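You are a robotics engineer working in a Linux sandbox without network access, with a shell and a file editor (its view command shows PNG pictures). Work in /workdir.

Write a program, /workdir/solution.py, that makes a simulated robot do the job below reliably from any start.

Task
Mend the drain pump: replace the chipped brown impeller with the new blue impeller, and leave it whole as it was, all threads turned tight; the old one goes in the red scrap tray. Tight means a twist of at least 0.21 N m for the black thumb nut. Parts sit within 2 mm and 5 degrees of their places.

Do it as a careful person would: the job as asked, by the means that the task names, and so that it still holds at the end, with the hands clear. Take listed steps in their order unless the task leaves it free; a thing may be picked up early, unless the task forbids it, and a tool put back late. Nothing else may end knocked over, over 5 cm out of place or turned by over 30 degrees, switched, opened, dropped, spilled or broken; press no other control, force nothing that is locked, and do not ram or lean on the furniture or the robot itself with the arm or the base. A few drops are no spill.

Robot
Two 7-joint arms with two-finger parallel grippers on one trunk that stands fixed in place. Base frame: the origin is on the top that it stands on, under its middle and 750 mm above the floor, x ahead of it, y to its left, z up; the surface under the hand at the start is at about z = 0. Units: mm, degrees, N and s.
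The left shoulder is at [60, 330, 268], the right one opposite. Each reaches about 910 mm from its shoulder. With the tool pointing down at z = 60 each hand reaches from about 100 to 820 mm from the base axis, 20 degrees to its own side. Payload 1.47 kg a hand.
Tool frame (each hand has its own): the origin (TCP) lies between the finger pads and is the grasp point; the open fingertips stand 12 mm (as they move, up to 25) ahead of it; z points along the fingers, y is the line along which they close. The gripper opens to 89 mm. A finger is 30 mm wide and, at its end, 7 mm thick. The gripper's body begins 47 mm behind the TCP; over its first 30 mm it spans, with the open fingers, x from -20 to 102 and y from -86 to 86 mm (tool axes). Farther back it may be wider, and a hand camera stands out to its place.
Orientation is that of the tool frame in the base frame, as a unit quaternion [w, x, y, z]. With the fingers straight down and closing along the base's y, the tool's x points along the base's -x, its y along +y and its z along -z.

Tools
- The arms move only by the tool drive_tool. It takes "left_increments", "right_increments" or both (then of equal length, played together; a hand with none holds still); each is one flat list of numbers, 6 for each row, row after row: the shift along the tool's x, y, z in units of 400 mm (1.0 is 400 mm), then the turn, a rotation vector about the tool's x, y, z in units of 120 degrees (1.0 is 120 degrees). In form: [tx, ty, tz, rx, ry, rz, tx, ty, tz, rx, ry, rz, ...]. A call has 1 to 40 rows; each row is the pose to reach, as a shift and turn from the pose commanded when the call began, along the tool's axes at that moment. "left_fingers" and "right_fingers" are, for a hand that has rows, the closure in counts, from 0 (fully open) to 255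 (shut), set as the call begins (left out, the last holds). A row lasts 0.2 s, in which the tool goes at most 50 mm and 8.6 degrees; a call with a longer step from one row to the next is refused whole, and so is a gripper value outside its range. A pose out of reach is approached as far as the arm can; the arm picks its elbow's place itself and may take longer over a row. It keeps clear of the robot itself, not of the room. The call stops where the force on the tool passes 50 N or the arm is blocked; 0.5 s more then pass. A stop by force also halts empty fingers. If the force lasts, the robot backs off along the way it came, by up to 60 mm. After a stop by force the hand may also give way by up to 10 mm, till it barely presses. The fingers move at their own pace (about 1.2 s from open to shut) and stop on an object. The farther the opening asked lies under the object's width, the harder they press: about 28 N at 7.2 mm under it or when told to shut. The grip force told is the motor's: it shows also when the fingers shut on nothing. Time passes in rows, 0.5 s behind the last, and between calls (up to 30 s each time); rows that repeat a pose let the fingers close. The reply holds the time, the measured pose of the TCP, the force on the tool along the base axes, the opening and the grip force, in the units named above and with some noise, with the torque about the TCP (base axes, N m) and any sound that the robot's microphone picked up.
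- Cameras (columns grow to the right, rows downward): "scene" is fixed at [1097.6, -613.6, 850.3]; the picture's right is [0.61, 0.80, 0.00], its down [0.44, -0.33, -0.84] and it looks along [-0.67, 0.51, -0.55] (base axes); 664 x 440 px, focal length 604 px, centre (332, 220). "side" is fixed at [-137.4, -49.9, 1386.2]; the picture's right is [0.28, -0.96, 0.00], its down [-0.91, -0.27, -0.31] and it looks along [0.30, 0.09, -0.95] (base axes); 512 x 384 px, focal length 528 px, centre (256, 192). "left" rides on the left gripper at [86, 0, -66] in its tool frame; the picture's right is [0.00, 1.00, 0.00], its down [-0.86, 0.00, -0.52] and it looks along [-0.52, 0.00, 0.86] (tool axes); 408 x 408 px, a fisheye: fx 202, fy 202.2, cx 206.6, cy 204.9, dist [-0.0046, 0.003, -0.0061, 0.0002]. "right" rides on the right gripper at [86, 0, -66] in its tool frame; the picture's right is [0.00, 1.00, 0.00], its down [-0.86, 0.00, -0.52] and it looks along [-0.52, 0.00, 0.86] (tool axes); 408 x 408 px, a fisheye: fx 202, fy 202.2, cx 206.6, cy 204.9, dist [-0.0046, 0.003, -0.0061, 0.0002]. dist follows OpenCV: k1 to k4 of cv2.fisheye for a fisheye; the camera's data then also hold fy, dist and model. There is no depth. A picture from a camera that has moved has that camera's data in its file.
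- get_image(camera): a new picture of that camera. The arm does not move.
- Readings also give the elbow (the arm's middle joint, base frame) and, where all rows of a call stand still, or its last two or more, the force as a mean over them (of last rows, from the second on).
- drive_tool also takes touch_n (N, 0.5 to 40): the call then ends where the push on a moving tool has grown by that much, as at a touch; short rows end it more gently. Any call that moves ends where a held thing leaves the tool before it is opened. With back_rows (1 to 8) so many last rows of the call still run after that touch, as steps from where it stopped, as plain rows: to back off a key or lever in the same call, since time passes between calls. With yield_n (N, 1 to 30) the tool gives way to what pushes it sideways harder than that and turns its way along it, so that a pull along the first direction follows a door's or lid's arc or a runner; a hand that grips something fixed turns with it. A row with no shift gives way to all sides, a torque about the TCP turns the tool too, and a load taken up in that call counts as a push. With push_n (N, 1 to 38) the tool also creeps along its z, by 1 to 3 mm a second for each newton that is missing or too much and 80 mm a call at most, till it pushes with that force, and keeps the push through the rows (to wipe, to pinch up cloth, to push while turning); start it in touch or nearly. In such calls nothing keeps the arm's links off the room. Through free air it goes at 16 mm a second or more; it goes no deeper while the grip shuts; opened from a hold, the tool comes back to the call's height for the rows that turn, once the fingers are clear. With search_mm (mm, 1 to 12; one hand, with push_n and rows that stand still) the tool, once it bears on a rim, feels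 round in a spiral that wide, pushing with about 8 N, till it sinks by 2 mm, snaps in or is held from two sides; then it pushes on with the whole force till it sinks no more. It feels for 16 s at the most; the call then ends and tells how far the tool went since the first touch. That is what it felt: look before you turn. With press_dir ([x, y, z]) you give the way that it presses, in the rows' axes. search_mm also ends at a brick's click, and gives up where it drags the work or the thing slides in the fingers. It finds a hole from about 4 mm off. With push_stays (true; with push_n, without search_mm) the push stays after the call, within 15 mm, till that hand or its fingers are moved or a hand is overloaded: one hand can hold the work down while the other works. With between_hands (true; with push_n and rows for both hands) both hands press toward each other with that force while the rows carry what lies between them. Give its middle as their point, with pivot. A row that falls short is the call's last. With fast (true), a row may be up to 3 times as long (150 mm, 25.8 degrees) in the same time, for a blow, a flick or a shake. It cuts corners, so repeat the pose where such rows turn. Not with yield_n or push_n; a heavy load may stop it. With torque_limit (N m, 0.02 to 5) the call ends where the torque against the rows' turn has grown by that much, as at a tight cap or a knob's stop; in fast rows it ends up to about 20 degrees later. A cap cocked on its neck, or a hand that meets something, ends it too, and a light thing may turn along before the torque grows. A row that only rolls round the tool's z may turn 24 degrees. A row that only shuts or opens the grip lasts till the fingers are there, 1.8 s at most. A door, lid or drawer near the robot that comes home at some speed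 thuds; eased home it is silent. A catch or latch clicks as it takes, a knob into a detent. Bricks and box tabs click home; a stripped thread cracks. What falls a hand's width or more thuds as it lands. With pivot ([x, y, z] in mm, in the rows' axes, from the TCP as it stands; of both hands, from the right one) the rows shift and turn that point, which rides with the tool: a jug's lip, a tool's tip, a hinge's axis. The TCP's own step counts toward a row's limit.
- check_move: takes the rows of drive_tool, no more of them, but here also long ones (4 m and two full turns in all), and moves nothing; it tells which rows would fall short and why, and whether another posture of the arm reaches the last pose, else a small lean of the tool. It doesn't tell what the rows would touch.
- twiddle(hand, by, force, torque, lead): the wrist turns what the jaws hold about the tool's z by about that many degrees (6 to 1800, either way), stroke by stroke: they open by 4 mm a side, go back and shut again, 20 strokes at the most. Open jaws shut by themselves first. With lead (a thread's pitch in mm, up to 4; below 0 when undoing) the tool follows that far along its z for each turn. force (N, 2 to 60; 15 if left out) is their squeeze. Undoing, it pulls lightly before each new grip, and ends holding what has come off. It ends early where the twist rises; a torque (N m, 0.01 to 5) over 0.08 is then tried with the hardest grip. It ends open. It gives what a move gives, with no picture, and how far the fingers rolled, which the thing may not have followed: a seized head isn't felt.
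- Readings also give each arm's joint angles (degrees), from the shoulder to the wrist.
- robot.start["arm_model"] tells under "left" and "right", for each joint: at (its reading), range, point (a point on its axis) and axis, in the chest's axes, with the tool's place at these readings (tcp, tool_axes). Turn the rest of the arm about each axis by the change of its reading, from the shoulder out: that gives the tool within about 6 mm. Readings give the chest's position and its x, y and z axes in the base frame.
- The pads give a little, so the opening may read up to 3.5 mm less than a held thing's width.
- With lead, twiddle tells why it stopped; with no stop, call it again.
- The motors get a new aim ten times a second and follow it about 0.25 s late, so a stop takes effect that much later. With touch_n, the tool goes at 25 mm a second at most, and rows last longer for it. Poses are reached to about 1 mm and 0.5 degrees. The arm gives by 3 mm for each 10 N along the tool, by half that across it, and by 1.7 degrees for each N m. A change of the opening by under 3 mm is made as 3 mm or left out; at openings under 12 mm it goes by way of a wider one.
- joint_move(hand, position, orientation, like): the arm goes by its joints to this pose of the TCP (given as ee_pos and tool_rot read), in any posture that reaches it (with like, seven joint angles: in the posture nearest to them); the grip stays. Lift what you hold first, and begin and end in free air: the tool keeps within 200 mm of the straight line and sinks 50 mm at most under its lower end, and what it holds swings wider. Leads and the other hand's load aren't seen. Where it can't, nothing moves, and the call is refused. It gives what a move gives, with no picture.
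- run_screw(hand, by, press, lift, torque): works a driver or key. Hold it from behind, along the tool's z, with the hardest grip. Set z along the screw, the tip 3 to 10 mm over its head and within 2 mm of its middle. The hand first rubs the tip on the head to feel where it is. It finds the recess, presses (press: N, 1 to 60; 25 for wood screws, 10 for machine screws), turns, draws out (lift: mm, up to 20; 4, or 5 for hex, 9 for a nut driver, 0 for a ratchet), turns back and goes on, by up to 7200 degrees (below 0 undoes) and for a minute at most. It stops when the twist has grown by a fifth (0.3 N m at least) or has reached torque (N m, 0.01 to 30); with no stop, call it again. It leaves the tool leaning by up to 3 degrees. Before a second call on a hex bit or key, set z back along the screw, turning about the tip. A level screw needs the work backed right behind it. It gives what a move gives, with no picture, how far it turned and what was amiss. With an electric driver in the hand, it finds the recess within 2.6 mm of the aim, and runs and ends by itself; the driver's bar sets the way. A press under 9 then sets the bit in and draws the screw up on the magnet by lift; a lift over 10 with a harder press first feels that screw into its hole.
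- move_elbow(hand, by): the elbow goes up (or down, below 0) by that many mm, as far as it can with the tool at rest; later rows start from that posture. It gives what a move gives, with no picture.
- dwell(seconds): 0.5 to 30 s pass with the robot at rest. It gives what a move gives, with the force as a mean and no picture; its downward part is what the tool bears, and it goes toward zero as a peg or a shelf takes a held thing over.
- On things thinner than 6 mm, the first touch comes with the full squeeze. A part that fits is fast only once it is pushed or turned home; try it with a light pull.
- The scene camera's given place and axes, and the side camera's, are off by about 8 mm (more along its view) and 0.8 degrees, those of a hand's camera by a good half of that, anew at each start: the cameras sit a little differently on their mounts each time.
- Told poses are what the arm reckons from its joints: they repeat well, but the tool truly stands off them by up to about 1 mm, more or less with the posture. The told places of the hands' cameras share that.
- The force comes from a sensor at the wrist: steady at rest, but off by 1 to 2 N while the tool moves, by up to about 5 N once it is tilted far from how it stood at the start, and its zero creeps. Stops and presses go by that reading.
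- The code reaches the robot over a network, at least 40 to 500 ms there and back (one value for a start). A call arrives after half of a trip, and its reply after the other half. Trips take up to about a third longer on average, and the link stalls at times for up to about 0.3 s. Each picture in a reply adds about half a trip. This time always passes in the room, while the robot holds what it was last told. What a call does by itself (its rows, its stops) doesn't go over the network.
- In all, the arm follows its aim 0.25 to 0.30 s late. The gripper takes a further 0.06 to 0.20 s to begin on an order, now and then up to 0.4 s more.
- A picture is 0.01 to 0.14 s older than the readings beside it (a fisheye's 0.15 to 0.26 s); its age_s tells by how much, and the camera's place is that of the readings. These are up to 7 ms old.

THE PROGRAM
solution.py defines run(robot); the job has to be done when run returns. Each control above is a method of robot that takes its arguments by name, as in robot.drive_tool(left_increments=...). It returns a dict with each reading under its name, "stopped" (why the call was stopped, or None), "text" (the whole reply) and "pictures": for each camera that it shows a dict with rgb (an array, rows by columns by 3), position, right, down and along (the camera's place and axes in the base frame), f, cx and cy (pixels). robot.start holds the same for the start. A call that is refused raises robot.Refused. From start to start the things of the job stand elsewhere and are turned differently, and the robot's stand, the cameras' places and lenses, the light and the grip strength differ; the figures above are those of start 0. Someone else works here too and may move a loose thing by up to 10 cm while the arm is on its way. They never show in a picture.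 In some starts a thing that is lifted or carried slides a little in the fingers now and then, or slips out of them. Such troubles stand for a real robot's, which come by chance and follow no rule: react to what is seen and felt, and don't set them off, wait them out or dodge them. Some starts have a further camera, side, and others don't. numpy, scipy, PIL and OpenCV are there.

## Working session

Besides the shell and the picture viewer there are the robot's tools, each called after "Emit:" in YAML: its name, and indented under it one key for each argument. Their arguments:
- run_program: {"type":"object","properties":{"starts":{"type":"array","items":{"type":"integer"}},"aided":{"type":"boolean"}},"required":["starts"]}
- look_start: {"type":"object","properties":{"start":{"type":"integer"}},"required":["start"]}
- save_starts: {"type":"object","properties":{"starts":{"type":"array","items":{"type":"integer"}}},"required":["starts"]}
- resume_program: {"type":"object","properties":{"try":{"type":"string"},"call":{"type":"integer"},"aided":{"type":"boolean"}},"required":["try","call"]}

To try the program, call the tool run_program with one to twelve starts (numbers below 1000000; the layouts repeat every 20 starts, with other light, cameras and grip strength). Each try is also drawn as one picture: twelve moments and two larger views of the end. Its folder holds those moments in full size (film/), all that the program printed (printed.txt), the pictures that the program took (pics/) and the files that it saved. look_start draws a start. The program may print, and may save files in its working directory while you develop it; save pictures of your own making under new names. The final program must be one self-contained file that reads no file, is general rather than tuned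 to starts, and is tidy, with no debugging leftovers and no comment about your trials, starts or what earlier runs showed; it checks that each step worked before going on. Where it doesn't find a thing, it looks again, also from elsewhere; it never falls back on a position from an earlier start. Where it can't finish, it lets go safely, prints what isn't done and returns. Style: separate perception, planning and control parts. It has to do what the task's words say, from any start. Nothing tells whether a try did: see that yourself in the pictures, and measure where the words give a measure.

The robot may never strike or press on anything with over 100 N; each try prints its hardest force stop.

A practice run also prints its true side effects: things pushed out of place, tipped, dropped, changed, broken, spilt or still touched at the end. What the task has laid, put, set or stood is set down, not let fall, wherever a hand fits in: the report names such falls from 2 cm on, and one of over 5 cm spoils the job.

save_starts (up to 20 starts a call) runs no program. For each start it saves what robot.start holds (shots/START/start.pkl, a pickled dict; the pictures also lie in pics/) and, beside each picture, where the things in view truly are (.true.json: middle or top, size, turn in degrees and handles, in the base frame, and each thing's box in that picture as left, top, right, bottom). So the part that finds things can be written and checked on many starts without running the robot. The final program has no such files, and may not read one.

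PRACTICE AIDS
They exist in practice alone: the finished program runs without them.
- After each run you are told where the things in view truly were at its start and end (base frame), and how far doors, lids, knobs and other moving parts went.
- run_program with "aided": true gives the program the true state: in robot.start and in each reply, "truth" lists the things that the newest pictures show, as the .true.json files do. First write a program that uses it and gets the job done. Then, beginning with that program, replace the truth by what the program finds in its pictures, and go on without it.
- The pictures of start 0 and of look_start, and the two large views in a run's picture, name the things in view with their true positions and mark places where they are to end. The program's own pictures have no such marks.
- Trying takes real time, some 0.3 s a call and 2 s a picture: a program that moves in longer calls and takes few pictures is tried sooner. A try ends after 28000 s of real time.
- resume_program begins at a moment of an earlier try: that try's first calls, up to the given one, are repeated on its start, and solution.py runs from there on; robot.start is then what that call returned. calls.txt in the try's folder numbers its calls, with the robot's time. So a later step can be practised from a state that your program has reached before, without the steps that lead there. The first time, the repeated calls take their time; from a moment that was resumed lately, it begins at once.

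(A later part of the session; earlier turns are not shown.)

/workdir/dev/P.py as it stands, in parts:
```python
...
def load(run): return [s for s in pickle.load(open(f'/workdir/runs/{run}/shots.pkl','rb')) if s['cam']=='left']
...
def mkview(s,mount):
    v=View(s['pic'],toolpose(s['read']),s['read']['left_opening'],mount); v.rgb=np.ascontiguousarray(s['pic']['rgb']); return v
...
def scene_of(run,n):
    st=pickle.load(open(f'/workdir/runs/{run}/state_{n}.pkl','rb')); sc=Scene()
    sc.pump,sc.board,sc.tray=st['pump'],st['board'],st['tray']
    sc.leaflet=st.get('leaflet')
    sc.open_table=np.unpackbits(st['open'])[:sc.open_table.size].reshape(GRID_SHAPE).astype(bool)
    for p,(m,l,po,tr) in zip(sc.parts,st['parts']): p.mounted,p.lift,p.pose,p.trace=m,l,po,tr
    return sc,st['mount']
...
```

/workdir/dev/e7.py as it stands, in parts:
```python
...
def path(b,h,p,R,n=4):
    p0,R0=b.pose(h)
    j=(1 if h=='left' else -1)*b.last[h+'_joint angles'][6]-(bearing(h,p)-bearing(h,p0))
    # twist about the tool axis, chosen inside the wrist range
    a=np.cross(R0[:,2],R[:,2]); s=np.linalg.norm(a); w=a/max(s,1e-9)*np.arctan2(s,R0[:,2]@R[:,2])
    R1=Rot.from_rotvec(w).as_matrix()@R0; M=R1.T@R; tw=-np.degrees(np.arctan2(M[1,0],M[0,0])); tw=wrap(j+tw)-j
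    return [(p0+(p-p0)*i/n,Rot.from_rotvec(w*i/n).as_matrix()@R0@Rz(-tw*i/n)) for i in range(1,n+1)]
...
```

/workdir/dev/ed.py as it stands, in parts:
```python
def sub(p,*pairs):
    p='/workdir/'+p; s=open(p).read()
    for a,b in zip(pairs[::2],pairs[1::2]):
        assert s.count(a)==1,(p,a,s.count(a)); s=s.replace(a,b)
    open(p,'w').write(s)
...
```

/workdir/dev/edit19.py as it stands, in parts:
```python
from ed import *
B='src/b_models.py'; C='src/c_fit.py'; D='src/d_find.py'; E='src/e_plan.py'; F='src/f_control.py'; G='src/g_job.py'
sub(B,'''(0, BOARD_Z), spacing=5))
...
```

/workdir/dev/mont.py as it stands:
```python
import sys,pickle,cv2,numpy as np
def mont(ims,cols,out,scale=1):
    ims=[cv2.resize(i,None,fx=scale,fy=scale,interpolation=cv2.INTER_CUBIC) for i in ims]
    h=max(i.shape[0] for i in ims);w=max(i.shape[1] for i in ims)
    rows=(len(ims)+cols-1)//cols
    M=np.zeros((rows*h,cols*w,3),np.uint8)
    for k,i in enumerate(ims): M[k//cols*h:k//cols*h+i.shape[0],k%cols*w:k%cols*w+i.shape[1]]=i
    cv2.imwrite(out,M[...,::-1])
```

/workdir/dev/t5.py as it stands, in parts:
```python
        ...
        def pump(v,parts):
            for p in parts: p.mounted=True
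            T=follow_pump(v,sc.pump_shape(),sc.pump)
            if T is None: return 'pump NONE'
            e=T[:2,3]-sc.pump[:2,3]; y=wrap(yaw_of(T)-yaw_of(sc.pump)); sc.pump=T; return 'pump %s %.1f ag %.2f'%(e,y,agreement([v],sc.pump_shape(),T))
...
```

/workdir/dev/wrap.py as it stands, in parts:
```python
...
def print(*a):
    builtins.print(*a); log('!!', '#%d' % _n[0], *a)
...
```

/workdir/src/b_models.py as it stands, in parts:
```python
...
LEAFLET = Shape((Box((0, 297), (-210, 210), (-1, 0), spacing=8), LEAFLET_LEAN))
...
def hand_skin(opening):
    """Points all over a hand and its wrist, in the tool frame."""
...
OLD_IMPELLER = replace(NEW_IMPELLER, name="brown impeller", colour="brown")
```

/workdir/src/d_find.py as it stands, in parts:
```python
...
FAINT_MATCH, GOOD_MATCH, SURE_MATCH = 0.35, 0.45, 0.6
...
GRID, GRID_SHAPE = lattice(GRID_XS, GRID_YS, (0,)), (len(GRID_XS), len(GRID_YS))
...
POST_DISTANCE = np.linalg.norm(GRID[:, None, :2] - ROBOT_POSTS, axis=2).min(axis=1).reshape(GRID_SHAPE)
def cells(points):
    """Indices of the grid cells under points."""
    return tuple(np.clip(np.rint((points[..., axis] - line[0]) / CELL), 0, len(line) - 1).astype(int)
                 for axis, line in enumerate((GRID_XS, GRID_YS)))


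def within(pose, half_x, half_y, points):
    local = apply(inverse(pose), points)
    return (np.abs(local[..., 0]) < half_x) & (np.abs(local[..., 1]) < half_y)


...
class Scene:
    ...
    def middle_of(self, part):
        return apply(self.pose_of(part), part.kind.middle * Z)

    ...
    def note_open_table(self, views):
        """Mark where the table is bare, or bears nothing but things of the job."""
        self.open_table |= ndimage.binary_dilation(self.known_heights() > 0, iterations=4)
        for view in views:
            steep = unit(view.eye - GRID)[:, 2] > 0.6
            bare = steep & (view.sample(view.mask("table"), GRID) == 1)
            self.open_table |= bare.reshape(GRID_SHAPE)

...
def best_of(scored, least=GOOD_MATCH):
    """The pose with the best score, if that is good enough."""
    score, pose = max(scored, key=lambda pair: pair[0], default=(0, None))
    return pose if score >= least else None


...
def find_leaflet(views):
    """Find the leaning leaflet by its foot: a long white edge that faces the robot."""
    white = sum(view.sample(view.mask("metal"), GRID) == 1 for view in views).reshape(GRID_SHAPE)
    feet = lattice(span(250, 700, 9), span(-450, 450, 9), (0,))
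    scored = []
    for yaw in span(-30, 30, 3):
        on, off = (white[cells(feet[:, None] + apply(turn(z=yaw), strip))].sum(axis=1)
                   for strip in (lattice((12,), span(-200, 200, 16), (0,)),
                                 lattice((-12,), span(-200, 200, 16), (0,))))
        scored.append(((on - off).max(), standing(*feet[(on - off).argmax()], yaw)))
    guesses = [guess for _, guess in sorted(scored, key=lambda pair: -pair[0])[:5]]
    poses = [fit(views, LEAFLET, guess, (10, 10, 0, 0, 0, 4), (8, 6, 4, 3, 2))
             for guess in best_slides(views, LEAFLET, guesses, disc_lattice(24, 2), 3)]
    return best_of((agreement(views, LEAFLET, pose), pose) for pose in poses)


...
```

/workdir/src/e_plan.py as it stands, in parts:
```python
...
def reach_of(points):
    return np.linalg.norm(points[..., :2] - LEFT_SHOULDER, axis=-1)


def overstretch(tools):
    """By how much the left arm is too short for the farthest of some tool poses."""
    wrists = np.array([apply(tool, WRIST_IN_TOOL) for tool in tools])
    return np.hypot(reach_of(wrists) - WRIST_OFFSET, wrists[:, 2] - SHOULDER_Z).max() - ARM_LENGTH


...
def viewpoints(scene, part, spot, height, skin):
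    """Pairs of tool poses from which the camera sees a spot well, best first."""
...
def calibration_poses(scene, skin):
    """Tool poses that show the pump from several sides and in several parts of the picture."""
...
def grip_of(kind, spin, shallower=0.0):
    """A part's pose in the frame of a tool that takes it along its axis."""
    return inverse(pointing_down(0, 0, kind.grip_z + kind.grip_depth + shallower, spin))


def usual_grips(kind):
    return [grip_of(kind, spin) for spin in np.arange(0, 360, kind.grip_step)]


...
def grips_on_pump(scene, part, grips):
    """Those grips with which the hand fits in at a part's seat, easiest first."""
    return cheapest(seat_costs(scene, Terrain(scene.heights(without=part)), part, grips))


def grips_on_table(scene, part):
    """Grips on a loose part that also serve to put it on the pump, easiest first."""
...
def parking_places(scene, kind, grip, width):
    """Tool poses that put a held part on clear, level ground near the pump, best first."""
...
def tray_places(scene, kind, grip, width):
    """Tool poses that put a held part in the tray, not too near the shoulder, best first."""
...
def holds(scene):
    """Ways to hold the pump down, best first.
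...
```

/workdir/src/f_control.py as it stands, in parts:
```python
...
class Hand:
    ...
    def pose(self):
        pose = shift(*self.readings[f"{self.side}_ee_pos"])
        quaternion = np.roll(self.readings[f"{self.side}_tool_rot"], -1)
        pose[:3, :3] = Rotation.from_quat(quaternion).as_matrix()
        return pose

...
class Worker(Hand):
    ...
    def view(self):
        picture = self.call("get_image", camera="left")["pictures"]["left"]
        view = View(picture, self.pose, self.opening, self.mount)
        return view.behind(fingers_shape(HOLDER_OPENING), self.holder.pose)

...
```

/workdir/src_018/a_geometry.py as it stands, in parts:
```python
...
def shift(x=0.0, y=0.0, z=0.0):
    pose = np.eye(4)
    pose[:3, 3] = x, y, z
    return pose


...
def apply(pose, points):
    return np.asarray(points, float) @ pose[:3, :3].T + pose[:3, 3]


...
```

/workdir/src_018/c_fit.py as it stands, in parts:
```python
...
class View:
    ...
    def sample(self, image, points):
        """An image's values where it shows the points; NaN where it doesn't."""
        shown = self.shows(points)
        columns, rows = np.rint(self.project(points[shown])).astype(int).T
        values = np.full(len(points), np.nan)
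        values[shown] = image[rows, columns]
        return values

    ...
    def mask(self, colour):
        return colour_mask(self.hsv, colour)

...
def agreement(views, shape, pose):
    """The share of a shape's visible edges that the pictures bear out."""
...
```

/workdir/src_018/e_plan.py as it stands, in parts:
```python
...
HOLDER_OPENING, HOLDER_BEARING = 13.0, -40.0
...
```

```bash
cd /workdir; cat dev/wrap.py dev/P.py dev/t24.py dev/t23.py; cat dev/ed.py
```

```text
# ---------------- dev wrapper ----------------
import time, pickle, builtins, traceback, functools
_log = open('log.txt', 'w'); _t0 = time.time(); _shots = []; _n = [0]; _job = []
def log(*a): builtins.print(*a, file=_log, flush=True)
def print(*a):
    builtins.print(*a); log('!!', '#%d' % _n[0], *a)
def _p(T):
    if T is None: return 'None'
    return '[%.1f %.1f %.1f] y%.1f t%.1f' % (*T[:3, 3], wrap(yaw_of(T)), tilt_of(T))
class Spy:
    def __init__(s, robot): s.r = robot; s.start = robot.start; s.Refused = robot.Refused; s.last = dict(robot.start)
    def __getattr__(s, name):
        def call(**k):
            if _n[0] > MAXCALLS or time.time() - _t0 > MAXWALL: raise RuntimeError('watchdog')
            h = k.get('hand') or ('right' if 'right_increments' in k else 'left')
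            rows = len(k.get(h + '_increments', [])) // 6
            opts = ' '.join('%s=%s' % (a, np.round(np.array(v, float), 2).tolist()) for a, v in k.items() if not a.endswith('increments') and a not in ('hand', 'camera', 'orientation'))
            _n[0] += 1
            try: r = getattr(s.r, name)(**k)
            except s.Refused as e:
                log('#%d' % _n[0], name, h, opts, 'REFUSED', e); raise
            s.last.update(r); l = s.last
            text = ' | '.join(x for x in r['text'].split('\n') if not x.startswith(('head', 'left', 'right', 'chest', 't:')))
            if name == 'check_move':
                log('#%d check %s %d %s' % (_n[0], h[0], rows, r['text'].replace('\n', ' | ')[:230])); return r
            if name == 'get_image':
                _shots.append(dict(tag='#%d' % _n[0], cam='left', pic=r['pictures']['left'], truth=r.get('truth'), read={a: v for a, v in l.items() if a not in ('pictures', 'truth', 'arm_model')}))
                log('#%d pic%d' % (_n[0], len(_shots) - 1), '; '.join('%s %s %d %d' % (t['name'].replace('black thumb ', '').replace('pump ', '').replace(' impeller', '').replace('chipped ', '').replace('new ', ''), ','.join('%d' % x for x in t['centre']), t['yaw'], t['tilt']) for t in r.get('truth') or [] if 'centre' in t and any(w in t['name'] for w in ('nut', 'impeller', 'cover', 'motor'))))
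                return r
            T = shift(*l[h + '_ee_pos']); T[:3, :3] = Rotation.from_quat(np.roll(l[h + '_tool_rot'], -1)).as_matrix()
            log('#%d t%.0f w%d %s %s%d %s ->' % (_n[0], l['t'], time.time() - _t0, name[:5], h[0].upper(), rows, opts), _p(T), 'F', l[h + '_contact_force'], 'Tz', l[h + '_torque'][2], 'op', l[h + '_opening'], 'J %d %d %d' % tuple(l[h + '_joint angles'][j] for j in (0, 2, 6)), ('RF %s' % l['right_contact_force']) if h == 'left' and _job and _job[0].holder.at_pump else '', text.replace('the force on the tool changed by as much as was asked', 'TOUCH').replace("; the commanded pose now lies on the row's line, as far along as the tool got", '').replace('stopped in ', '').replace(' (%s hand)' % h, '')[:200])
            return r
        return call
def _spy(name, fmt):
    f = globals()[name]
    @functools.wraps(f)
    def g(*a, **k):
        t = time.process_time(); r = f(*a, **k); log('  *', name, fmt(r, *a, **k), '%.1fs' % (time.process_time() - t)); return r
    globals()[name] = g
def _ag(views, shape, T): return '' if T is None else 'ag ' + ' '.join('%.2f' % agreement([v], shape, T) for v in views)
_spy('find_pump', lambda r, v, s, y: _p(r) + _ag(v, s, r))
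_spy('calibrate', lambda r, v, s, p: _p(r) + _ag(v, s, r) + ' mount %s' % v[0].mount.round(2).tolist())
_spy('follow_pump', lambda r, v, s, p: _p(r) + _ag([v], s, r))
_spy('find_rectangle', lambda r, v, s, c, l: c + _p(r) + _ag(v, s, r))
_spy('find_leaflet', lambda r, v: _p(r) + _ag(v, LEAFLET, r))
_spy('find_part', lambda r, v, sc, p, n, rad: p.kind.name + _p(r) + _ag(v, p.kind.shape, r))
_spy('follow_part', lambda r, v, sc, p: p.kind.name + _p(r) + _ag(v, p.kind.shape, r))
_spy('sight_part', lambda r, v, sc, p, n, rad: p.kind.name + str(np.round(r).astype(int).tolist()))
_spy('find_on_pegs', lambda r, v, sc, p: '%s %s' % (p.kind.name, r if r is None else '%.1f' % r + _ag([v.behind(sc.pump_shape(p), sc.pump)], p.kind.shape, sc.pump @ shift(z=r) @ p.seat)))
_spy('find_in_hand', lambda r, v, k, g, m: '%s slid=%s %s -> %s %s world %s' % (k.name, m, _p(g), _p(r), _ag([v.from_tool()], k.shape, r), _p(None if r is None else v.tool @ r)))
_persevere = Job.persevere
def _pers(self, name, *a):
    log('==', name, '#%d' % _n[0], 'w%d' % (time.time() - _t0))
    sc = self.scene
    pickle.dump(dict(mount=self.hand.mount, pump=sc.pump, board=sc.board, tray=sc.tray, leaflet=sc.leaflet, open=np.packbits(sc.open_table), parts=[(p.mounted, p.lift, p.pose, p.trace) for p in sc.parts]), open('state_%d.pkl' % _n[0], 'wb'))
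    return _persevere(self, name, *a)
Job.persevere = _pers
MAXCALLS, MAXWALL = 1300, 5400
def main(job): job.run()
def run(robot):
    try:
        job = Job(Spy(robot)); _job.append(job); main(job)
    except Exception:
        log(traceback.format_exc()); builtins.print(traceback.format_exc()[-600:])
    finally:
        pickle.dump(_shots, open('shots.pkl', 'wb'))
import sys,glob,pickle,os,time,json
exec(compile(''.join(open(f).read() for f in sorted(glob.glob('/workdir/src/[a-h]_*.py'))),'src','exec'))
from mont import mont
np.set_printoptions(precision=2,suppress=True,linewidth=200)
def load(run): return [s for s in pickle.load(open(f'/workdir/runs/{run}/shots.pkl','rb')) if s['cam']=='left']
def toolpose(r,h='left'):
    T=shift(*r[h+'_ee_pos']); T[:3,:3]=Rotation.from_quat(np.roll(r[h+'_tool_rot'],-1)).as_matrix(); return T
def mkview(s,mount):
    v=View(s['pic'],toolpose(s['read']),s['read']['left_opening'],mount); v.rgb=np.ascontiguousarray(s['pic']['rgb']); return v
def th(s,name): return [t for t in (s['truth'] or []) if name in t['name'] and 'centre' in t]
def overlay(view,shape,pose,k=4,half=None,col=(0,255,0)):
    im=cv2.resize(view.rgb,None,fx=k,fy=k,interpolation=cv2.INTER_CUBIC)
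    _,px,n=view.model_edges(shape,pose)
    for p in px: cv2.circle(im,tuple(np.rint((p+0.5)*k-0.5).astype(int).tolist()),1,col,-1)
    if half:
        c=((px.min(0)+px.max(0))/2) if len(px) else np.array([204,204]); c=np.clip(c,half,408-half).astype(int)
        im=im[(c[1]-half)*k:(c[1]+half)*k,(c[0]-half)*k:(c[0]+half)*k]
    return im
def whole(nuts=(0,1)):
    s=PUMP.plus(COVER,shift(z=DECK_Z))
    for i in nuts: s=s.plus(NUT,shift(STUD_XS[i],0,SLEEVE_Z))
    return s
MOUNTS={'0':[-0.9,-2.77,-3.61,-0.07,0.35,0.39],'4':[4.83,2.66,3.73,0.02,0.27,0.06],'8':[1.27,3.08,3.24,0.34,-0.12,-0.12],'14':[-0.13,0.33,-3.45,-0.2,0.1,-0.22],'22':[2.74,4.39,-5.11,0.05,0.07,0.06],'25':[-0.6,6.61,3.82,-0.41,0.29,0.16]}
def starttruth(k):
    T={}
    for f in glob.glob(f'/workdir/shots/{k}/pics/*.true.json'):
        d=json.load(open(f)); d=d if isinstance(d,list) else d.get('things',d)
        for t in d: T.setdefault(t['name'],t)
    return T
def scene_of(run,n):
    st=pickle.load(open(f'/workdir/runs/{run}/state_{n}.pkl','rb')); sc=Scene()
    sc.pump,sc.board,sc.tray=st['pump'],st['board'],st['tray']
    sc.leaflet=st.get('leaflet')
    sc.open_table=np.unpackbits(st['open'])[:sc.open_table.size].reshape(GRID_SHAPE).astype(bool)
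    for p,(m,l,po,tr) in zip(sc.parts,st['parts']): p.mounted,p.lift,p.pose,p.trace=m,l,po,tr
    return sc,st['mount']
def ps(T): return 'None' if T is None else '[%.1f %.1f %.1f] y%.1f t%.1f' % (*T[:3, 3], wrap(yaw_of(T)), tilt_of(T))
from P import *
from multiprocessing import Pool
def one(run):
    S=load(run); ns=sorted(int(f.split('_')[-1][:-4]) for f in glob.glob(f'/workdir/runs/{run}/state_*.pkl'))
    sc,mount=scene_of(run,ns[2]); t=th(S[0],'leaflet')[0]
    tp=standing(*t['centre'][:2],0,t['yaw']+90)@shift(-97.3)
    out=run
    for m,idx in ((np.zeros(6),(0,1)),(mount,(0,1)),(mount,range(6))):
        vs=[mkview(S[i],m.copy()) for i in idx]; t0=time.process_time(); p=find_leaflet(vs)
        out+=' | '+('None' if p is None else '%s y%.1f ag%.2f %.1fs'%((p-tp)[:2,3].round(0),wrap(yaw_of(p)-yaw_of(tp)),agreement(vs,LEAFLET,p),time.process_time()-t0))
    return out
if __name__=='__main__':
    with Pool(2) as P: print('\n'.join(P.map(one,[os.path.basename(d) for d in sorted(glob.glob('/workdir/runs/01[78]_*'))])))
from P import *
ims=[]
for run,n in (('018_start41',23),('018_start47',None),('018_start52',20)):
    S=load(run)
    n=n or sorted(int(f.split('_')[-1][:-4]) for f in glob.glob(f'/workdir/runs/{run}/state_*.pkl'))[2]
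    sc,mount=scene_of(run,n); vs=[mkview(S[i],mount) for i in (0,1)]
    t=th(S[0],'leaflet')[0]; print(t)
    pose=standing(*t['centre'][:2],0,t['yaw']+90)@shift(-96.5)@turn(y=-63)
    sh=Shape(Box((0,297),(-210,210),(-1,0),spacing=8))
    p=fit(vs,sh,pose,(8,8,3,1,5,3),(8,6,4,3,2))
    print(ps(pose),ps(p),agreement(vs,sh,pose),agreement(vs,sh,p))
    ims+=[overlay(v,sh,p,k=1) for v in vs]+[(vs[0].mask('metal')*255).astype(np.uint8)[...,None].repeat(3,2)]
mont(ims,3,'/workdir/v/m.png')
for k in (0,5,12,17):
    s=pickle.load(open(f'/workdir/shots/{k}/start.pkl','rb')); print(s['chest position'],s['arm_model']['left']['point'][0])
def sub(p,*pairs):
    p='/workdir/'+p; s=open(p).read()
    for a,b in zip(pairs[::2],pairs[1::2]):
        assert s.count(a)==1,(p,a,s.count(a)); s=s.replace(a,b)
    open(p,'w').write(s)
def cut(p,a,b,new):
    p='/workdir/'+p; s=open(p).read(); assert s.count(a)==1,(a,s.count(a)); i=s.index(a); j=s.index(b,i+1) if b else len(s)
    open(p,'w').write(s[:i]+new+s[j:])
```

```bash
cd /workdir/dev; time python3 t24.py
```

```text
017_start0 | [ 1. -2.] y0.2 ag0.86 0.7s | [-0. -1.] y0.0 ag0.90 0.7s | [-0. -0.] y0.1 ag0.91 1.4s
017_start13 | [-7. -3.] y0.6 ag0.81 0.7s | [ 2. -2.] y0.5 ag0.90 0.8s | [ 2. -1.] y0.4 ag0.90 1.4s
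017_start15 | [-13.  -1.] y-0.2 ag0.85 0.7s | [ 0. -1.] y0.1 ag0.89 0.7s | [ 0. -1.] y0.1 ag0.88 1.3s
017_start16 | [7. 4.] y-0.1 ag0.74 0.6s | [-1. -1.] y0.3 ag0.86 0.6s | [-1. -2.] y0.4 ag0.86 1.3s
017_start18 | [-3.  4.] y0.9 ag0.76 0.6s | [ 0. -2.] y0.5 ag0.89 0.7s | [ 0. -2.] y0.6 ag0.85 1.7s
017_start19 | [-1. -4.] y-0.4 ag0.88 0.8s | [ 1. -2.] y0.1 ag0.92 0.6s | [ 1. -2.] y0.1 ag0.89 1.5s
017_start24 | [-1. -2.] y-0.3 ag0.67 0.8s | [ 1. -0.] y-0.3 ag0.92 0.7s | [ 1. -0.] y-0.2 ag0.91 1.6s
017_start3 | [3. 0.] y0.7 ag0.79 0.8s | [ 0. -0.] y-0.1 ag0.92 0.5s | [1. 0.] y-0.1 ag0.90 1.3s
017_start34 | [-2. -4.] y-0.0 ag0.79 0.7s | [-1. -0.] y-0.1 ag0.91 0.6s | [-1. -0.] y0.0 ag0.83 1.5s
017_start37 | [-1.  1.] y0.0 ag0.73 0.6s | [ 0. -0.] y0.0 ag0.93 0.7s | [ 1. -0.] y0.0 ag0.92 1.8s
017_start8 | [-1. -1.] y0.3 ag0.81 0.7s | [ 0. -1.] y0.3 ag0.91 0.7s | [ 0. -1.] y0.4 ag0.90 1.0s
017_start9 | [-6. -3.] y0.0 ag0.87 0.6s | [-2. -1.] y0.4 ag0.92 0.5s | [-1. -1.] y0.6 ag0.88 1.1s
018_start3 | [3. 0.] y0.6 ag0.79 0.8s | [0. 0.] y-0.1 ag0.93 0.6s | [1. 0.] y-0.1 ag0.90 1.5s
018_start41 | [ 0. 13.] y-0.5 ag0.74 0.6s | [-0. -1.] y-0.5 ag0.91 0.6s | [-0. -1.] y-0.4 ag0.91 1.4s
018_start42 | [-3. -1.] y0.2 ag0.72 0.7s | [ 0. -1.] y0.0 ag0.91 0.7s | [ 0. -1.] y0.1 ag0.91 1.6s
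018_start44 | [-1. -3.] y-0.5 ag0.86 0.7s | [ 1. -0.] y-0.3 ag0.92 0.7s | [ 1. -0.] y-0.3 ag0.92 1.1s
018_start45 | [ 2. -4.] y-0.1 ag0.67 0.7s | [-1. -1.] y0.4 ag0.91 0.7s | [-0. -1.] y0.4 ag0.90 1.5s
018_start46 | [-1. -1.] y-0.1 ag0.75 0.8s | [-0. -1.] y0.3 ag0.88 0.8s | [-0. -1.] y0.3 ag0.88 1.6s
018_start47 | [-0. -2.] y-0.2 ag0.68 0.6s | [ 0. -1.] y-0.3 ag0.92 0.6s | [ 0. -1.] y-0.3 ag0.91 1.3s
018_start50 | [4. 3.] y-0.6 ag0.81 0.6s | [0. 0.] y-0.4 ag0.93 0.7s | [1. 0.] y-0.3 ag0.90 1.4s
018_start51 | [-5. -4.] y0.3 ag0.88 0.6s | [-2. -1.] y0.5 ag0.91 0.6s | [-255. -530.] y-12.3 ag0.46 1.4s
018_start52 | [-1. -0.] y-0.2 ag0.81 0.8s | [-0. -0.] y0.1 ag0.92 0.6s | [ 0. -0.] y0.1 ag0.88 1.4s
018_start54 | [-5.  2.] y-0.4 ag0.73 0.8s | [-1. -1.] y-0.2 ag0.90 0.7s | [-0. -1.] y-0.2 ag0.85 1.3s
018_start57 | [4. 1.] y-0.5 ag0.78 0.7s | [1. 0.] y0.1 ag0.90 0.8s | [ 1. -0.] y0.2 ag0.88 1.4s
real	0m35.558s
user	1m6.388s
sys	0m1.309s
```

```bash
cd /workdir/dev; cat > edit19b.py <<'EOF'
from ed import *
sub('src/d_find.py',
'''    white = sum(view.sample(view.mask("metal"), GRID) == 1 for view in views).reshape(GRID_SHAPE)
''','''    seen = np.array([view.sample(view.mask("metal"), GRID) for view in views])
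    white = (np.nansum(seen, axis=0) / (np.isfinite(seen).sum(axis=0) + 0.1)).reshape(GRID_SHAPE)
''',
'''    return best_of((agreement(views, LEAFLET, pose), pose) for pose in poses)
''','''    return best_of([(agreement(views, LEAFLET, pose), pose) for pose in poses], SURE_MATCH)
''')
EOF
python3 edit19b.py; time python3 t24.py
```

```text
017_start0 | [ 1. -2.] y0.2 ag0.86 0.8s | [-0. -1.] y0.0 ag0.90 0.6s | [-0. -0.] y0.0 ag0.91 1.3s
017_start13 | [-7. -3.] y0.6 ag0.81 0.8s | [ 2. -2.] y0.5 ag0.90 0.8s | [ 2. -1.] y0.4 ag0.90 1.5s
017_start15 | [-13.  -1.] y-0.2 ag0.85 0.7s | [ 0. -1.] y0.1 ag0.89 0.7s | [ 0. -1.] y0.1 ag0.88 1.5s
017_start16 | [7. 4.] y-0.1 ag0.74 0.6s | [-1. -1.] y0.3 ag0.86 0.8s | [-1. -2.] y0.4 ag0.86 1.3s
017_start18 | [-3.  4.] y0.9 ag0.76 0.6s | [ 0. -2.] y0.5 ag0.89 0.6s | [ 0. -2.] y0.6 ag0.85 1.6s
017_start19 | [-1. -4.] y-0.4 ag0.88 0.8s | [ 1. -2.] y0.1 ag0.92 0.8s | [ 1. -2.] y0.1 ag0.89 1.5s
017_start24 | [-1. -2.] y-0.3 ag0.67 0.7s | [ 1. -0.] y-0.3 ag0.92 0.7s | [ 1. -0.] y-0.2 ag0.91 1.3s
017_start3 | [3. 0.] y0.7 ag0.79 0.6s | [ 0. -0.] y-0.1 ag0.92 0.7s | [1. 0.] y-0.1 ag0.90 1.6s
017_start34 | [-2. -4.] y-0.0 ag0.79 0.6s | [-1. -0.] y-0.1 ag0.91 0.7s | [-1. -0.] y0.0 ag0.83 1.6s
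017_start37 | [-1.  1.] y0.0 ag0.73 0.7s | [ 0. -0.] y0.0 ag0.93 0.6s | [ 1. -0.] y0.0 ag0.92 1.7s
017_start8 | [-1. -1.] y0.3 ag0.81 0.8s | [ 0. -1.] y0.3 ag0.91 0.8s | [ 0. -1.] y0.4 ag0.90 1.2s
017_start9 | [-6. -3.] y0.0 ag0.87 0.6s | [-2. -1.] y0.4 ag0.92 0.7s | [-1. -1.] y0.6 ag0.88 1.4s
018_start3 | [3. 0.] y0.6 ag0.79 0.7s | [0. 0.] y-0.1 ag0.93 0.7s | [1. 0.] y-0.1 ag0.90 1.4s
018_start41 | [ 0. 13.] y-0.5 ag0.74 0.6s | [-0. -1.] y-0.5 ag0.91 0.6s | [-0. -1.] y-0.4 ag0.91 1.5s
018_start42 | [-3. -1.] y0.2 ag0.72 0.6s | [ 0. -1.] y0.0 ag0.91 0.8s | [ 0. -1.] y0.1 ag0.91 1.2s
018_start44 | [-1. -3.] y-0.5 ag0.86 0.6s | [ 1. -0.] y-0.3 ag0.92 0.6s | [ 1. -0.] y-0.3 ag0.92 1.5s
018_start45 | [ 2. -4.] y-0.1 ag0.67 0.8s | [-1. -1.] y0.4 ag0.91 0.7s | [-0. -1.] y0.4 ag0.90 1.2s
018_start46 | [-1. -1.] y-0.1 ag0.75 0.7s | [-0. -1.] y0.3 ag0.88 0.8s | [-0. -1.] y0.3 ag0.88 1.3s
018_start47 | [-0. -2.] y-0.2 ag0.68 0.8s | [ 0. -1.] y-0.3 ag0.92 0.8s | [ 0. -1.] y-0.3 ag0.91 1.4s
018_start50 | [4. 3.] y-0.6 ag0.81 0.6s | [0. 0.] y-0.4 ag0.93 0.7s | [1. 0.] y-0.3 ag0.90 1.6s
018_start51 | [-5. -4.] y0.3 ag0.88 0.7s | [-2. -1.] y0.5 ag0.91 0.7s | [-2. -2.] y0.8 ag0.85 1.6s
018_start52 | [-1. -0.] y-0.2 ag0.81 0.8s | [-0. -0.] y0.1 ag0.92 0.8s | [ 0. -0.] y0.1 ag0.88 1.6s
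018_start54 | [-5.  2.] y-0.4 ag0.73 0.7s | [-1. -1.] y-0.2 ag0.90 0.7s | [-0. -1.] y-0.2 ag0.85 1.5s
018_start57 | [4. 1.] y-0.5 ag0.78 0.6s | [1. 0.] y0.1 ag0.90 0.8s | [ 1. -0.] y0.2 ag0.88 1.3s
real	0m36.291s
user	1m8.132s
sys	0m1.318s
```

```bash
cd /workdir/dev; cat > t25.py <<'EOF'
from P import *
from multiprocessing import Pool
def one(run):
    S=load(run); ns=sorted(int(f.split('_')[-1][:-4]) for f in glob.glob(f'/workdir/runs/{run}/state_*.pkl'))
    sc,mount=scene_of(run,ns[3])
    vs=[mkview(S[i],mount.copy()) for i in range(6)]
    sc.leaflet=find_leaflet(vs); sc.note_open_table(vs)
    out='%s pump %s leaf %s'%(run,sc.pump[:2,3].round(0),sc.leaflet[:2,3].round(0))
    cal=calibration_poses(sc,hand_skin(89))
    out+=' cal '+' '.join('%d/%d'%(t[2,3],overstretch([t])) for t in cal)
    for part in (*sc.nuts,sc.cover):
        gs=grips_on_pump(sc,part,usual_grips(part.kind))
        part.mounted=False
        t0=time.process_time()
        pl=list(islice(parking_places(sc,part.kind,gs[0],part.kind.width),12))
        part.pose=pl[0]@gs[0]
        gt=grips_on_table(sc,part)
        vp=viewpoints(sc,part,sc.middle_of(part),57+part.kind.bulk,hand_skin(44))
        out+='\n   %s grips %d places %d first %s reach %d tablegrips %d views %d (%d in reach)'%(part.kind.name,len(gs),len(pl),part.pose[:3,3].round(0),reach_of(part.pose[:3,3]),len(gt),len(vp),sum(overstretch(t)<0 for t in vp))
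    out+=' | blue %d holds %d tray %d'%(len(grips_on_table(sc,sc.new)),len(holds(sc)),len(tray_places(sc,OLD_IMPELLER,grip_of(OLD_IMPELLER,0),45)))
    return out
if __name__=='__main__':
    with Pool(2) as P: print('\n'.join(P.map(one,[os.path.basename(d) for d in sorted(glob.glob('/workdir/runs/01[78]_*'))])))
EOF
time timeout 550 python3 t25.py
```

```text
multiprocessing.pool.RemoteTraceback: 
"""
Traceback (most recent call last):
  File "/workdir/dev/t25.py", line 16, in one
    part.pose=pl[0]@gs[0]
              ~~^^^
IndexError: list index out of range
"""

The above exception was the direct cause of the following exception:

Traceback (most recent call last):
  File "/workdir/dev/t25.py", line 23, in <module>
    with Pool(2) as P: print('\n'.join(P.map(one,[os.path.basename(d) for d in sorted(glob.glob('/workdir/runs/01[78]_*'))])))
                                       ~~~~~^^^^^^^^^^^^^^^^^^^^^^^^^^^^^^^^^^^^^^^^^^^^^^^^^^^^^^^^^^^^^^^^^^^^^^^^^^^^^^^^
IndexError: list index out of range

real	0m59.573s
user	1m53.714s
sys	0m1.266s
```

```bash
cd /workdir/dev; python3 - <<'EOF'
s=open('t25.py').read()
s=s.replace("        part.pose=pl[0]@gs[0]\n","        if not pl:\n            out+='\\n   %s NO PLACES'%part.kind.name; continue\n        part.pose=pl[0]@gs[0]\n")
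open('t25.py','w').write(s)
EOF
time timeout 550 python3 t25.py > t25.out; cat t25.out | cut -c1-170
```

```text
017_start0 pump [ 260. -135.] leaf [463. 100.] cal 168/-191 168/-213 168/-240 168/-123 168/-206 168/-178 168/-171
   thumb nut grips 22 places 12 first [215. 105.   8.] reach 273 tablegrips 66 views 11 (11 in reach)
   thumb nut grips 23 places 12 first [ 140. -120.    0.] reach 457 tablegrips 27 views 11 (11 in reach)
   cover NO PLACES | blue 12 holds 18 tray 25
017_start13 pump [ 239. -148.] leaf [458. 119.] cal 168/-187 168/-210 168/-237 168/-120 168/-203 168/-175 168/-168
   thumb nut grips 22 places 12 first [344. -43.   0.] reach 468 tablegrips 36 views 11 (11 in reach)
   thumb nut grips 22 places 12 first [329.  62.   8.] reach 379 tablegrips 69 views 10 (10 in reach)
   cover grips 22 places 4 first [ 344. -238.    0.] reach 634 tablegrips 60 views 11 (11 in reach) | blue 12 holds 18 tray 29
017_start15 pump [ 250. -138.] leaf [501. 118.] cal 168/-191 168/-214 168/-241 168/-124 168/-207 168/-179 168/-172
   thumb nut grips 22 places 12 first [205. -18.   0.] reach 377 tablegrips 21 views 11 (11 in reach)
   thumb nut grips 22 places 12 first [ 355. -198.    0.] reach 605 tablegrips 34 views 11 (11 in reach)
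   cover grips 22 places 12 first [175. 102.   0.] reach 255 tablegrips 60 views 11 (11 in reach) | blue 12 holds 18 tray 27
017_start16 pump [ 217. -235.] leaf [446. 121.] cal 168/-115 296/-87 168/-165 168/-46 248/-102 296/-54 238/-73
   thumb nut grips 23 places 12 first [ 277. -100.    0.] reach 481 tablegrips 51 views 11 (11 in reach)
   thumb nut grips 22 places 12 first [ 322. -175.    0.] reach 568 tablegrips 32 views 11 (11 in reach)
   cover grips 23 places 2 first [322.  35.   8.] reach 394 tablegrips 63 views 11 (11 in reach) | blue 12 holds 18 tray 20
017_start18 pump [ 316. -129.] leaf [455. 117.] cal 168/-173 168/-196 168/-223 168/-105 168/-188 168/-160 168/-153
   thumb nut grips 22 places 12 first [301.  51.   8.] reach 368 tablegrips 57 views 11 (11 in reach)
   thumb nut grips 22 places 12 first [166. -54.   0.] reach 398 tablegrips 51 views 10 (10 in reach)
   cover grips 22 places 9 first [ 181. -159.    0.] reach 503 tablegrips 60 views 11 (11 in reach) | blue 12 holds 18 tray 21
017_start19 pump [ 268. -219.] leaf [452.  80.] cal 168/-114 248/-109 168/-164 168/-45 168/-130 168/-101 168/-95
   thumb nut grips 23 places 12 first [328. -84.   0.] reach 493 tablegrips 36 views 11 (11 in reach)
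   thumb nut grips 22 places 12 first [178. -84.   0.] reach 430 tablegrips 69 views 10 (10 in reach)
   cover NO PLACES | blue 12 holds 18 tray 26
017_start24 pump [ 225. -263.] leaf [456.  75.] cal 168/-87 296/-62 168/-137 168/-18 208/-90 296/-28 296/-22
   thumb nut grips 16 places 12 first [ 300. -128.    0.] reach 517 tablegrips 42 views 11 (11 in reach)
   thumb nut grips 22 places 12 first [ 195. -113.    0.] reach 463 tablegrips 45 views 11 (11 in reach)
   cover grips 18 places 4 first [300.  22.   8.] reach 390 tablegrips 48 views 11 (11 in reach) | blue 12 holds 18 tray 29
017_start3 pump [ 328. -230.] leaf [467.  76.] cal 168/-82 168/-107 168/-133 168/-13 168/-98 168/-69 168/-63
   thumb nut grips 23 places 12 first [ 238. -125.    0.] reach 488 tablegrips 33 views 11 (11 in reach)
   thumb nut grips 22 places 12 first [ 178. -185.    0.] reach 527 tablegrips 54 views 11 (11 in reach)
   cover NO PLACES | blue 9 holds 18 tray 26
017_start34 pump [ 354. -180.] leaf [464.  72.] cal 168/-112 168/-136 168/-162 168/-43 168/-128 168/-99 168/-93
   thumb nut grips 22 places 12 first [309.  -0.   8.] reach 413 tablegrips 60 views 11 (11 in reach)
   thumb nut grips 22 places 12 first [ 219. -105.    0.] reach 463 tablegrips 53 views 11 (11 in reach)
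   cover grips 22 places 9 first [ 234. -225.    0.] reach 582 tablegrips 60 views 11 (11 in reach) | blue 9 holds 18 tray 28
017_start37 pump [ 349. -165.] leaf [463.  50.] cal 168/-128 168/-151 168/-178 168/-59 168/-143 168/-115 168/-108
   thumb nut grips 22 places 12 first [319.  15.   8.] reach 407 tablegrips 63 views 11 (11 in reach)
   thumb nut grips 22 places 12 first [199. -90.   0.] reach 442 tablegrips 54 views 11 (11 in reach)
   cover grips 22 places 9 first [ 259. -270.    0.] reach 631 tablegrips 63 views 11 (11 in reach) | blue 12 holds 18 tray 32
017_start8 pump [ 161. -151.] leaf [407.  92.] cal 168/-205 168/-227 168/-254 168/-138 168/-220 168/-192 168/-185
   thumb nut grips 16 places 12 first [266. -46.   0.] reach 428 tablegrips 33 views 11 (11 in reach)
   thumb nut grips 22 places 12 first [236. 119.   8.] reach 274 tablegrips 66 views 11 (11 in reach)
   cover grips 22 places 12 first [ 281. -256.    0.] reach 626 tablegrips 66 views 11 (11 in reach) | blue 12 holds 18 tray 16
017_start9 pump [ 337. -180.] leaf [510.  88.] cal 168/-121 168/-145 168/-171 168/-52 168/-137 168/-108 168/-102
   thumb nut grips 22 places 12 first [412. -45.   0.] reach 513 tablegrips 33 views 11 (11 in reach)
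   thumb nut grips 22 places 12 first [262. -75.   0.] reach 452 tablegrips 27 views 11 (11 in reach)
   cover grips 23 places 12 first [ 172. -135.    0.] reach 477 tablegrips 63 views 11 (11 in reach) | blue 12 holds 18 tray 25
018_start3 pump [ 328. -230.] leaf [467.  76.] cal 168/-82 168/-107 168/-133 168/-13 168/-98 168/-69 168/-63
   thumb nut grips 23 places 12 first [ 238. -125.    0.] reach 488 tablegrips 33 views 11 (11 in reach)
   thumb nut grips 22 places 12 first [ 178. -185.    0.] reach 527 tablegrips 54 views 11 (11 in reach)
   cover NO PLACES | blue 9 holds 18 tray 28
018_start41 pump [ 217. -201.] leaf [452.  89.] cal 168/-146 260/-133 168/-196 168/-78 168/-162 248/-104 208/-114
   thumb nut grips 22 places 12 first [277. -96.   0.] reach 478 tablegrips 27 views 11 (11 in reach)
   thumb nut grips 22 places 12 first [ 352. -141.    0.] reach 554 tablegrips 57 views 11 (11 in reach)
   cover grips 22 places 3 first [337.  39.   8.] reach 401 tablegrips 60 views 11 (11 in reach) | blue 9 holds 18 tray 27
018_start42 pump [ 288. -138.] leaf [449.  97.] cal 168/-177 168/-200 168/-227 168/-109 168/-192 168/-164 168/-158
   thumb nut grips 22 places 12 first [363. -48.   0.] reach 484 tablegrips 30 views 11 (11 in reach)
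   thumb nut grips 22 places 12 first [183. -33.   0.] reach 383 tablegrips 33 views 11 (11 in reach)
   cover grips 22 places 10 first [153. 132.   0.] reach 218 tablegrips 60 views 11 (11 in reach) | blue 9 holds 18 tray 21
018_start44 pump [ 224. -263.] leaf [456.  75.] cal 168/-86 296/-62 168/-137 168/-18 208/-90 296/-28 296/-22
   thumb nut grips 16 places 12 first [ 299. -128.    0.] reach 517 tablegrips 42 views 11 (11 in reach)
   thumb nut grips 22 places 12 first [ 194. -113.    0.] reach 463 tablegrips 45 views 11 (11 in reach)
   cover grips 18 places 4 first [299.  22.   8.] reach 390 tablegrips 48 views 11 (11 in reach) | blue 12 holds 18 tray 29
018_start45 pump [ 246. -156.] leaf [499. 128.] cal 168/-177 168/-200 168/-227 168/-110 168/-193 168/-165 168/-158
   thumb nut grips 22 places 12 first [306. -36.   0.] reach 441 tablegrips 51 views 11 (11 in reach)
   thumb nut grips 22 places 12 first [216.  -6.   0.] reach 370 tablegrips 64 views 11 (11 in reach)
   cover grips 22 places 12 first [186. 129.   0.] reach 237 tablegrips 60 views 11 (11 in reach) | blue 12 holds 18 tray 24
018_start46 pump [ 223. -248.] leaf [444. 111.] cal 168/-101 296/-75 168/-152 168/-32 208/-104 296/-41 296/-36
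   thumb nut grips 21 places 12 first [ 313. -143.    0.] reach 536 tablegrips 47 views 11 (11 in reach)
   thumb nut grips 23 places 12 first [223. -98.   0.] reach 458 tablegrips 39 views 11 (11 in reach)
   cover grips 21 places 3 first [268.  37.   8.] reach 359 tablegrips 60 views 11 (11 in reach) | blue 12 holds 18 tray 23
018_start47 pump [ 179. -165.] leaf [393.  88.] cal 168/-188 168/-211 168/-238 168/-120 168/-203 168/-175 208/-154
   thumb nut grips 16 places 12 first [ 299. -105.    0.] reach 496 tablegrips 47 views 11 (11 in reach)
   thumb nut grips 23 places 12 first [ 299. -195.    0.] reach 577 tablegrips 38 views 11 (11 in reach)
   cover grips 22 places 6 first [ -61. -195.    0.] reach 539 tablegrips 57 views 11 (11 in reach) | blue 9 holds 18 tray 21
018_start50 pump [ 335. -239.] leaf [448.  48.] cal 168/-71 168/-96 168/-122 168/-2 168/-87 168/-58 168/-53
   thumb nut grips 22 places 12 first [320. -89.   0.] reach 492 tablegrips 32 views 11 (11 in reach)
   thumb nut grips 22 places 12 first [ 230. -119.    0.] reach 479 tablegrips 57 views 11 (11 in reach)
   cover grips 22 places 2 first [ 140. -149.    0.] reach 485 tablegrips 60 views 11 (11 in reach) | blue 12 holds 18 tray 26
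018_start51 pump [ 276. -202.] leaf [491.  96.] cal 168/-126 168/-150 168/-177 168/-58 168/-142 168/-113 168/-107
   thumb nut grips 22 places 12 first [351. -67.   0.] reach 492 tablegrips 33 views 11 (11 in reach)
   thumb nut grips 22 places 12 first [201. -67.   0.] reach 421 tablegrips 50 views 11 (11 in reach)
   cover grips 22 places 12 first [336.  83.   8.] reach 370 tablegrips 60 views 11 (11 in reach) | blue 9 holds 18 tray 23
018_start52 pump [ 283. -192.] leaf [446.  69.] cal 168/-132 168/-156 168/-183 168/-64 168/-148 168/-120 168/-113
   thumb nut grips 22 places 12 first [298. -12.   8.] reach 416 tablegrips 57 views 11 (11 in reach)
   thumb nut grips 22 places 12 first [ 148. -102.    0.] reach 441 tablegrips 54 views 11 (11 in reach)
   cover grips 22 places 2 first [163. 123.   0.] reach 231 tablegrips 66 views 11 (11 in reach) | blue 9 holds 18 tray 27
018_start54 pump [ 354. -181.] leaf [464.  72.] cal 168/-112 168/-136 168/-162 168/-43 168/-127 168/-99 168/-93
   thumb nut grips 22 places 12 first [309.  -1.   8.] reach 414 tablegrips 60 views 11 (11 in reach)
   thumb nut grips 22 places 12 first [ 219. -106.    0.] reach 463 tablegrips 54 views 11 (11 in reach)
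   cover grips 22 places 9 first [ 234. -226.    0.] reach 582 tablegrips 60 views 11 (11 in reach) | blue 9 holds 18 tray 28
018_start57 pump [ 349. -165.] leaf [464.  50.] cal 168/-127 168/-151 168/-178 168/-59 168/-143 168/-115 168/-108
   thumb nut grips 22 places 12 first [319.  15.   8.] reach 407 tablegrips 63 views 11 (11 in reach)
   thumb nut grips 22 places 12 first [199. -90.   0.] reach 442 tablegrips 54 views 11 (11 in reach)
   cover grips 22 places 9 first [ 259. -270.    0.] reach 631 tablegrips 63 views 11 (11 in reach) | blue 12 holds 18 tray 32
real	1m9.881s
user	2m16.801s
sys	0m1.041s
```

```bash
cd /workdir/dev; cat > t26.py <<'EOF'
from P import *
from multiprocessing import Pool
def one(run):
    S=load(run); ns=sorted(int(f.split('_')[-1][:-4]) for f in glob.glob(f'/workdir/runs/{run}/state_*.pkl'))
    sc,mount=scene_of(run,ns[3])
    vs=[mkview(S[i],mount.copy()) for i in range(6)]
    sc.leaflet=find_leaflet(vs); sc.note_open_table(vs)
    scene=sc
    heights, ground = scene.heights(), scene.ground(GRID).reshape(GRID_SHAPE)
    taken = (heights > ground + 1)
    im=np.full((*GRID_SHAPE,3),255,np.uint8)
    im[ground>0]=(230,200,150)
    near = within(scene.pump, 100, 75, GRID) | within(scene.tray, 65, 55, GRID)
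    im[near.reshape(GRID_SHAPE)]=(255,180,180)
    im[within(scene.leaflet @ shift(x=100), 150, 300, GRID).reshape(GRID_SHAPE)]=(180,255,180)
    im[POST_DISTANCE<130]=(200,200,255)
    im[taken]=(np.clip(160-heights[taken]/2,0,255))[:,None]
    holder = apply(holds(scene)[0][0], hand_skin(HOLDER_OPENING))
    im[cells(holder[holder[:, 2] < 100])]=(255,150,0)
    im[(np.abs(reach_of(GRID)-EASY_REACH)<2).reshape(GRID_SHAPE)]=(0,0,255)
    im=np.ascontiguousarray(im[20:260,70:370][::-1,::-1])
    cv2.putText(im,run,(4,14),0,0.45,(255,0,0),1)
    return im
if __name__=='__main__':
    runs=['017_start0','017_start19','017_start3','018_start47','018_start52','018_start50','017_start16','017_start24','018_start41','018_start46','017_start13','017_start34']
    with Pool(2) as P: ims=P.map(one,runs)
    mont(ims,4,'/workdir/v/m.png')
EOF
time timeout 550 python3 t26.py
```

```text
real	0m15.606s
user	0m29.734s
sys	0m0.564s
```

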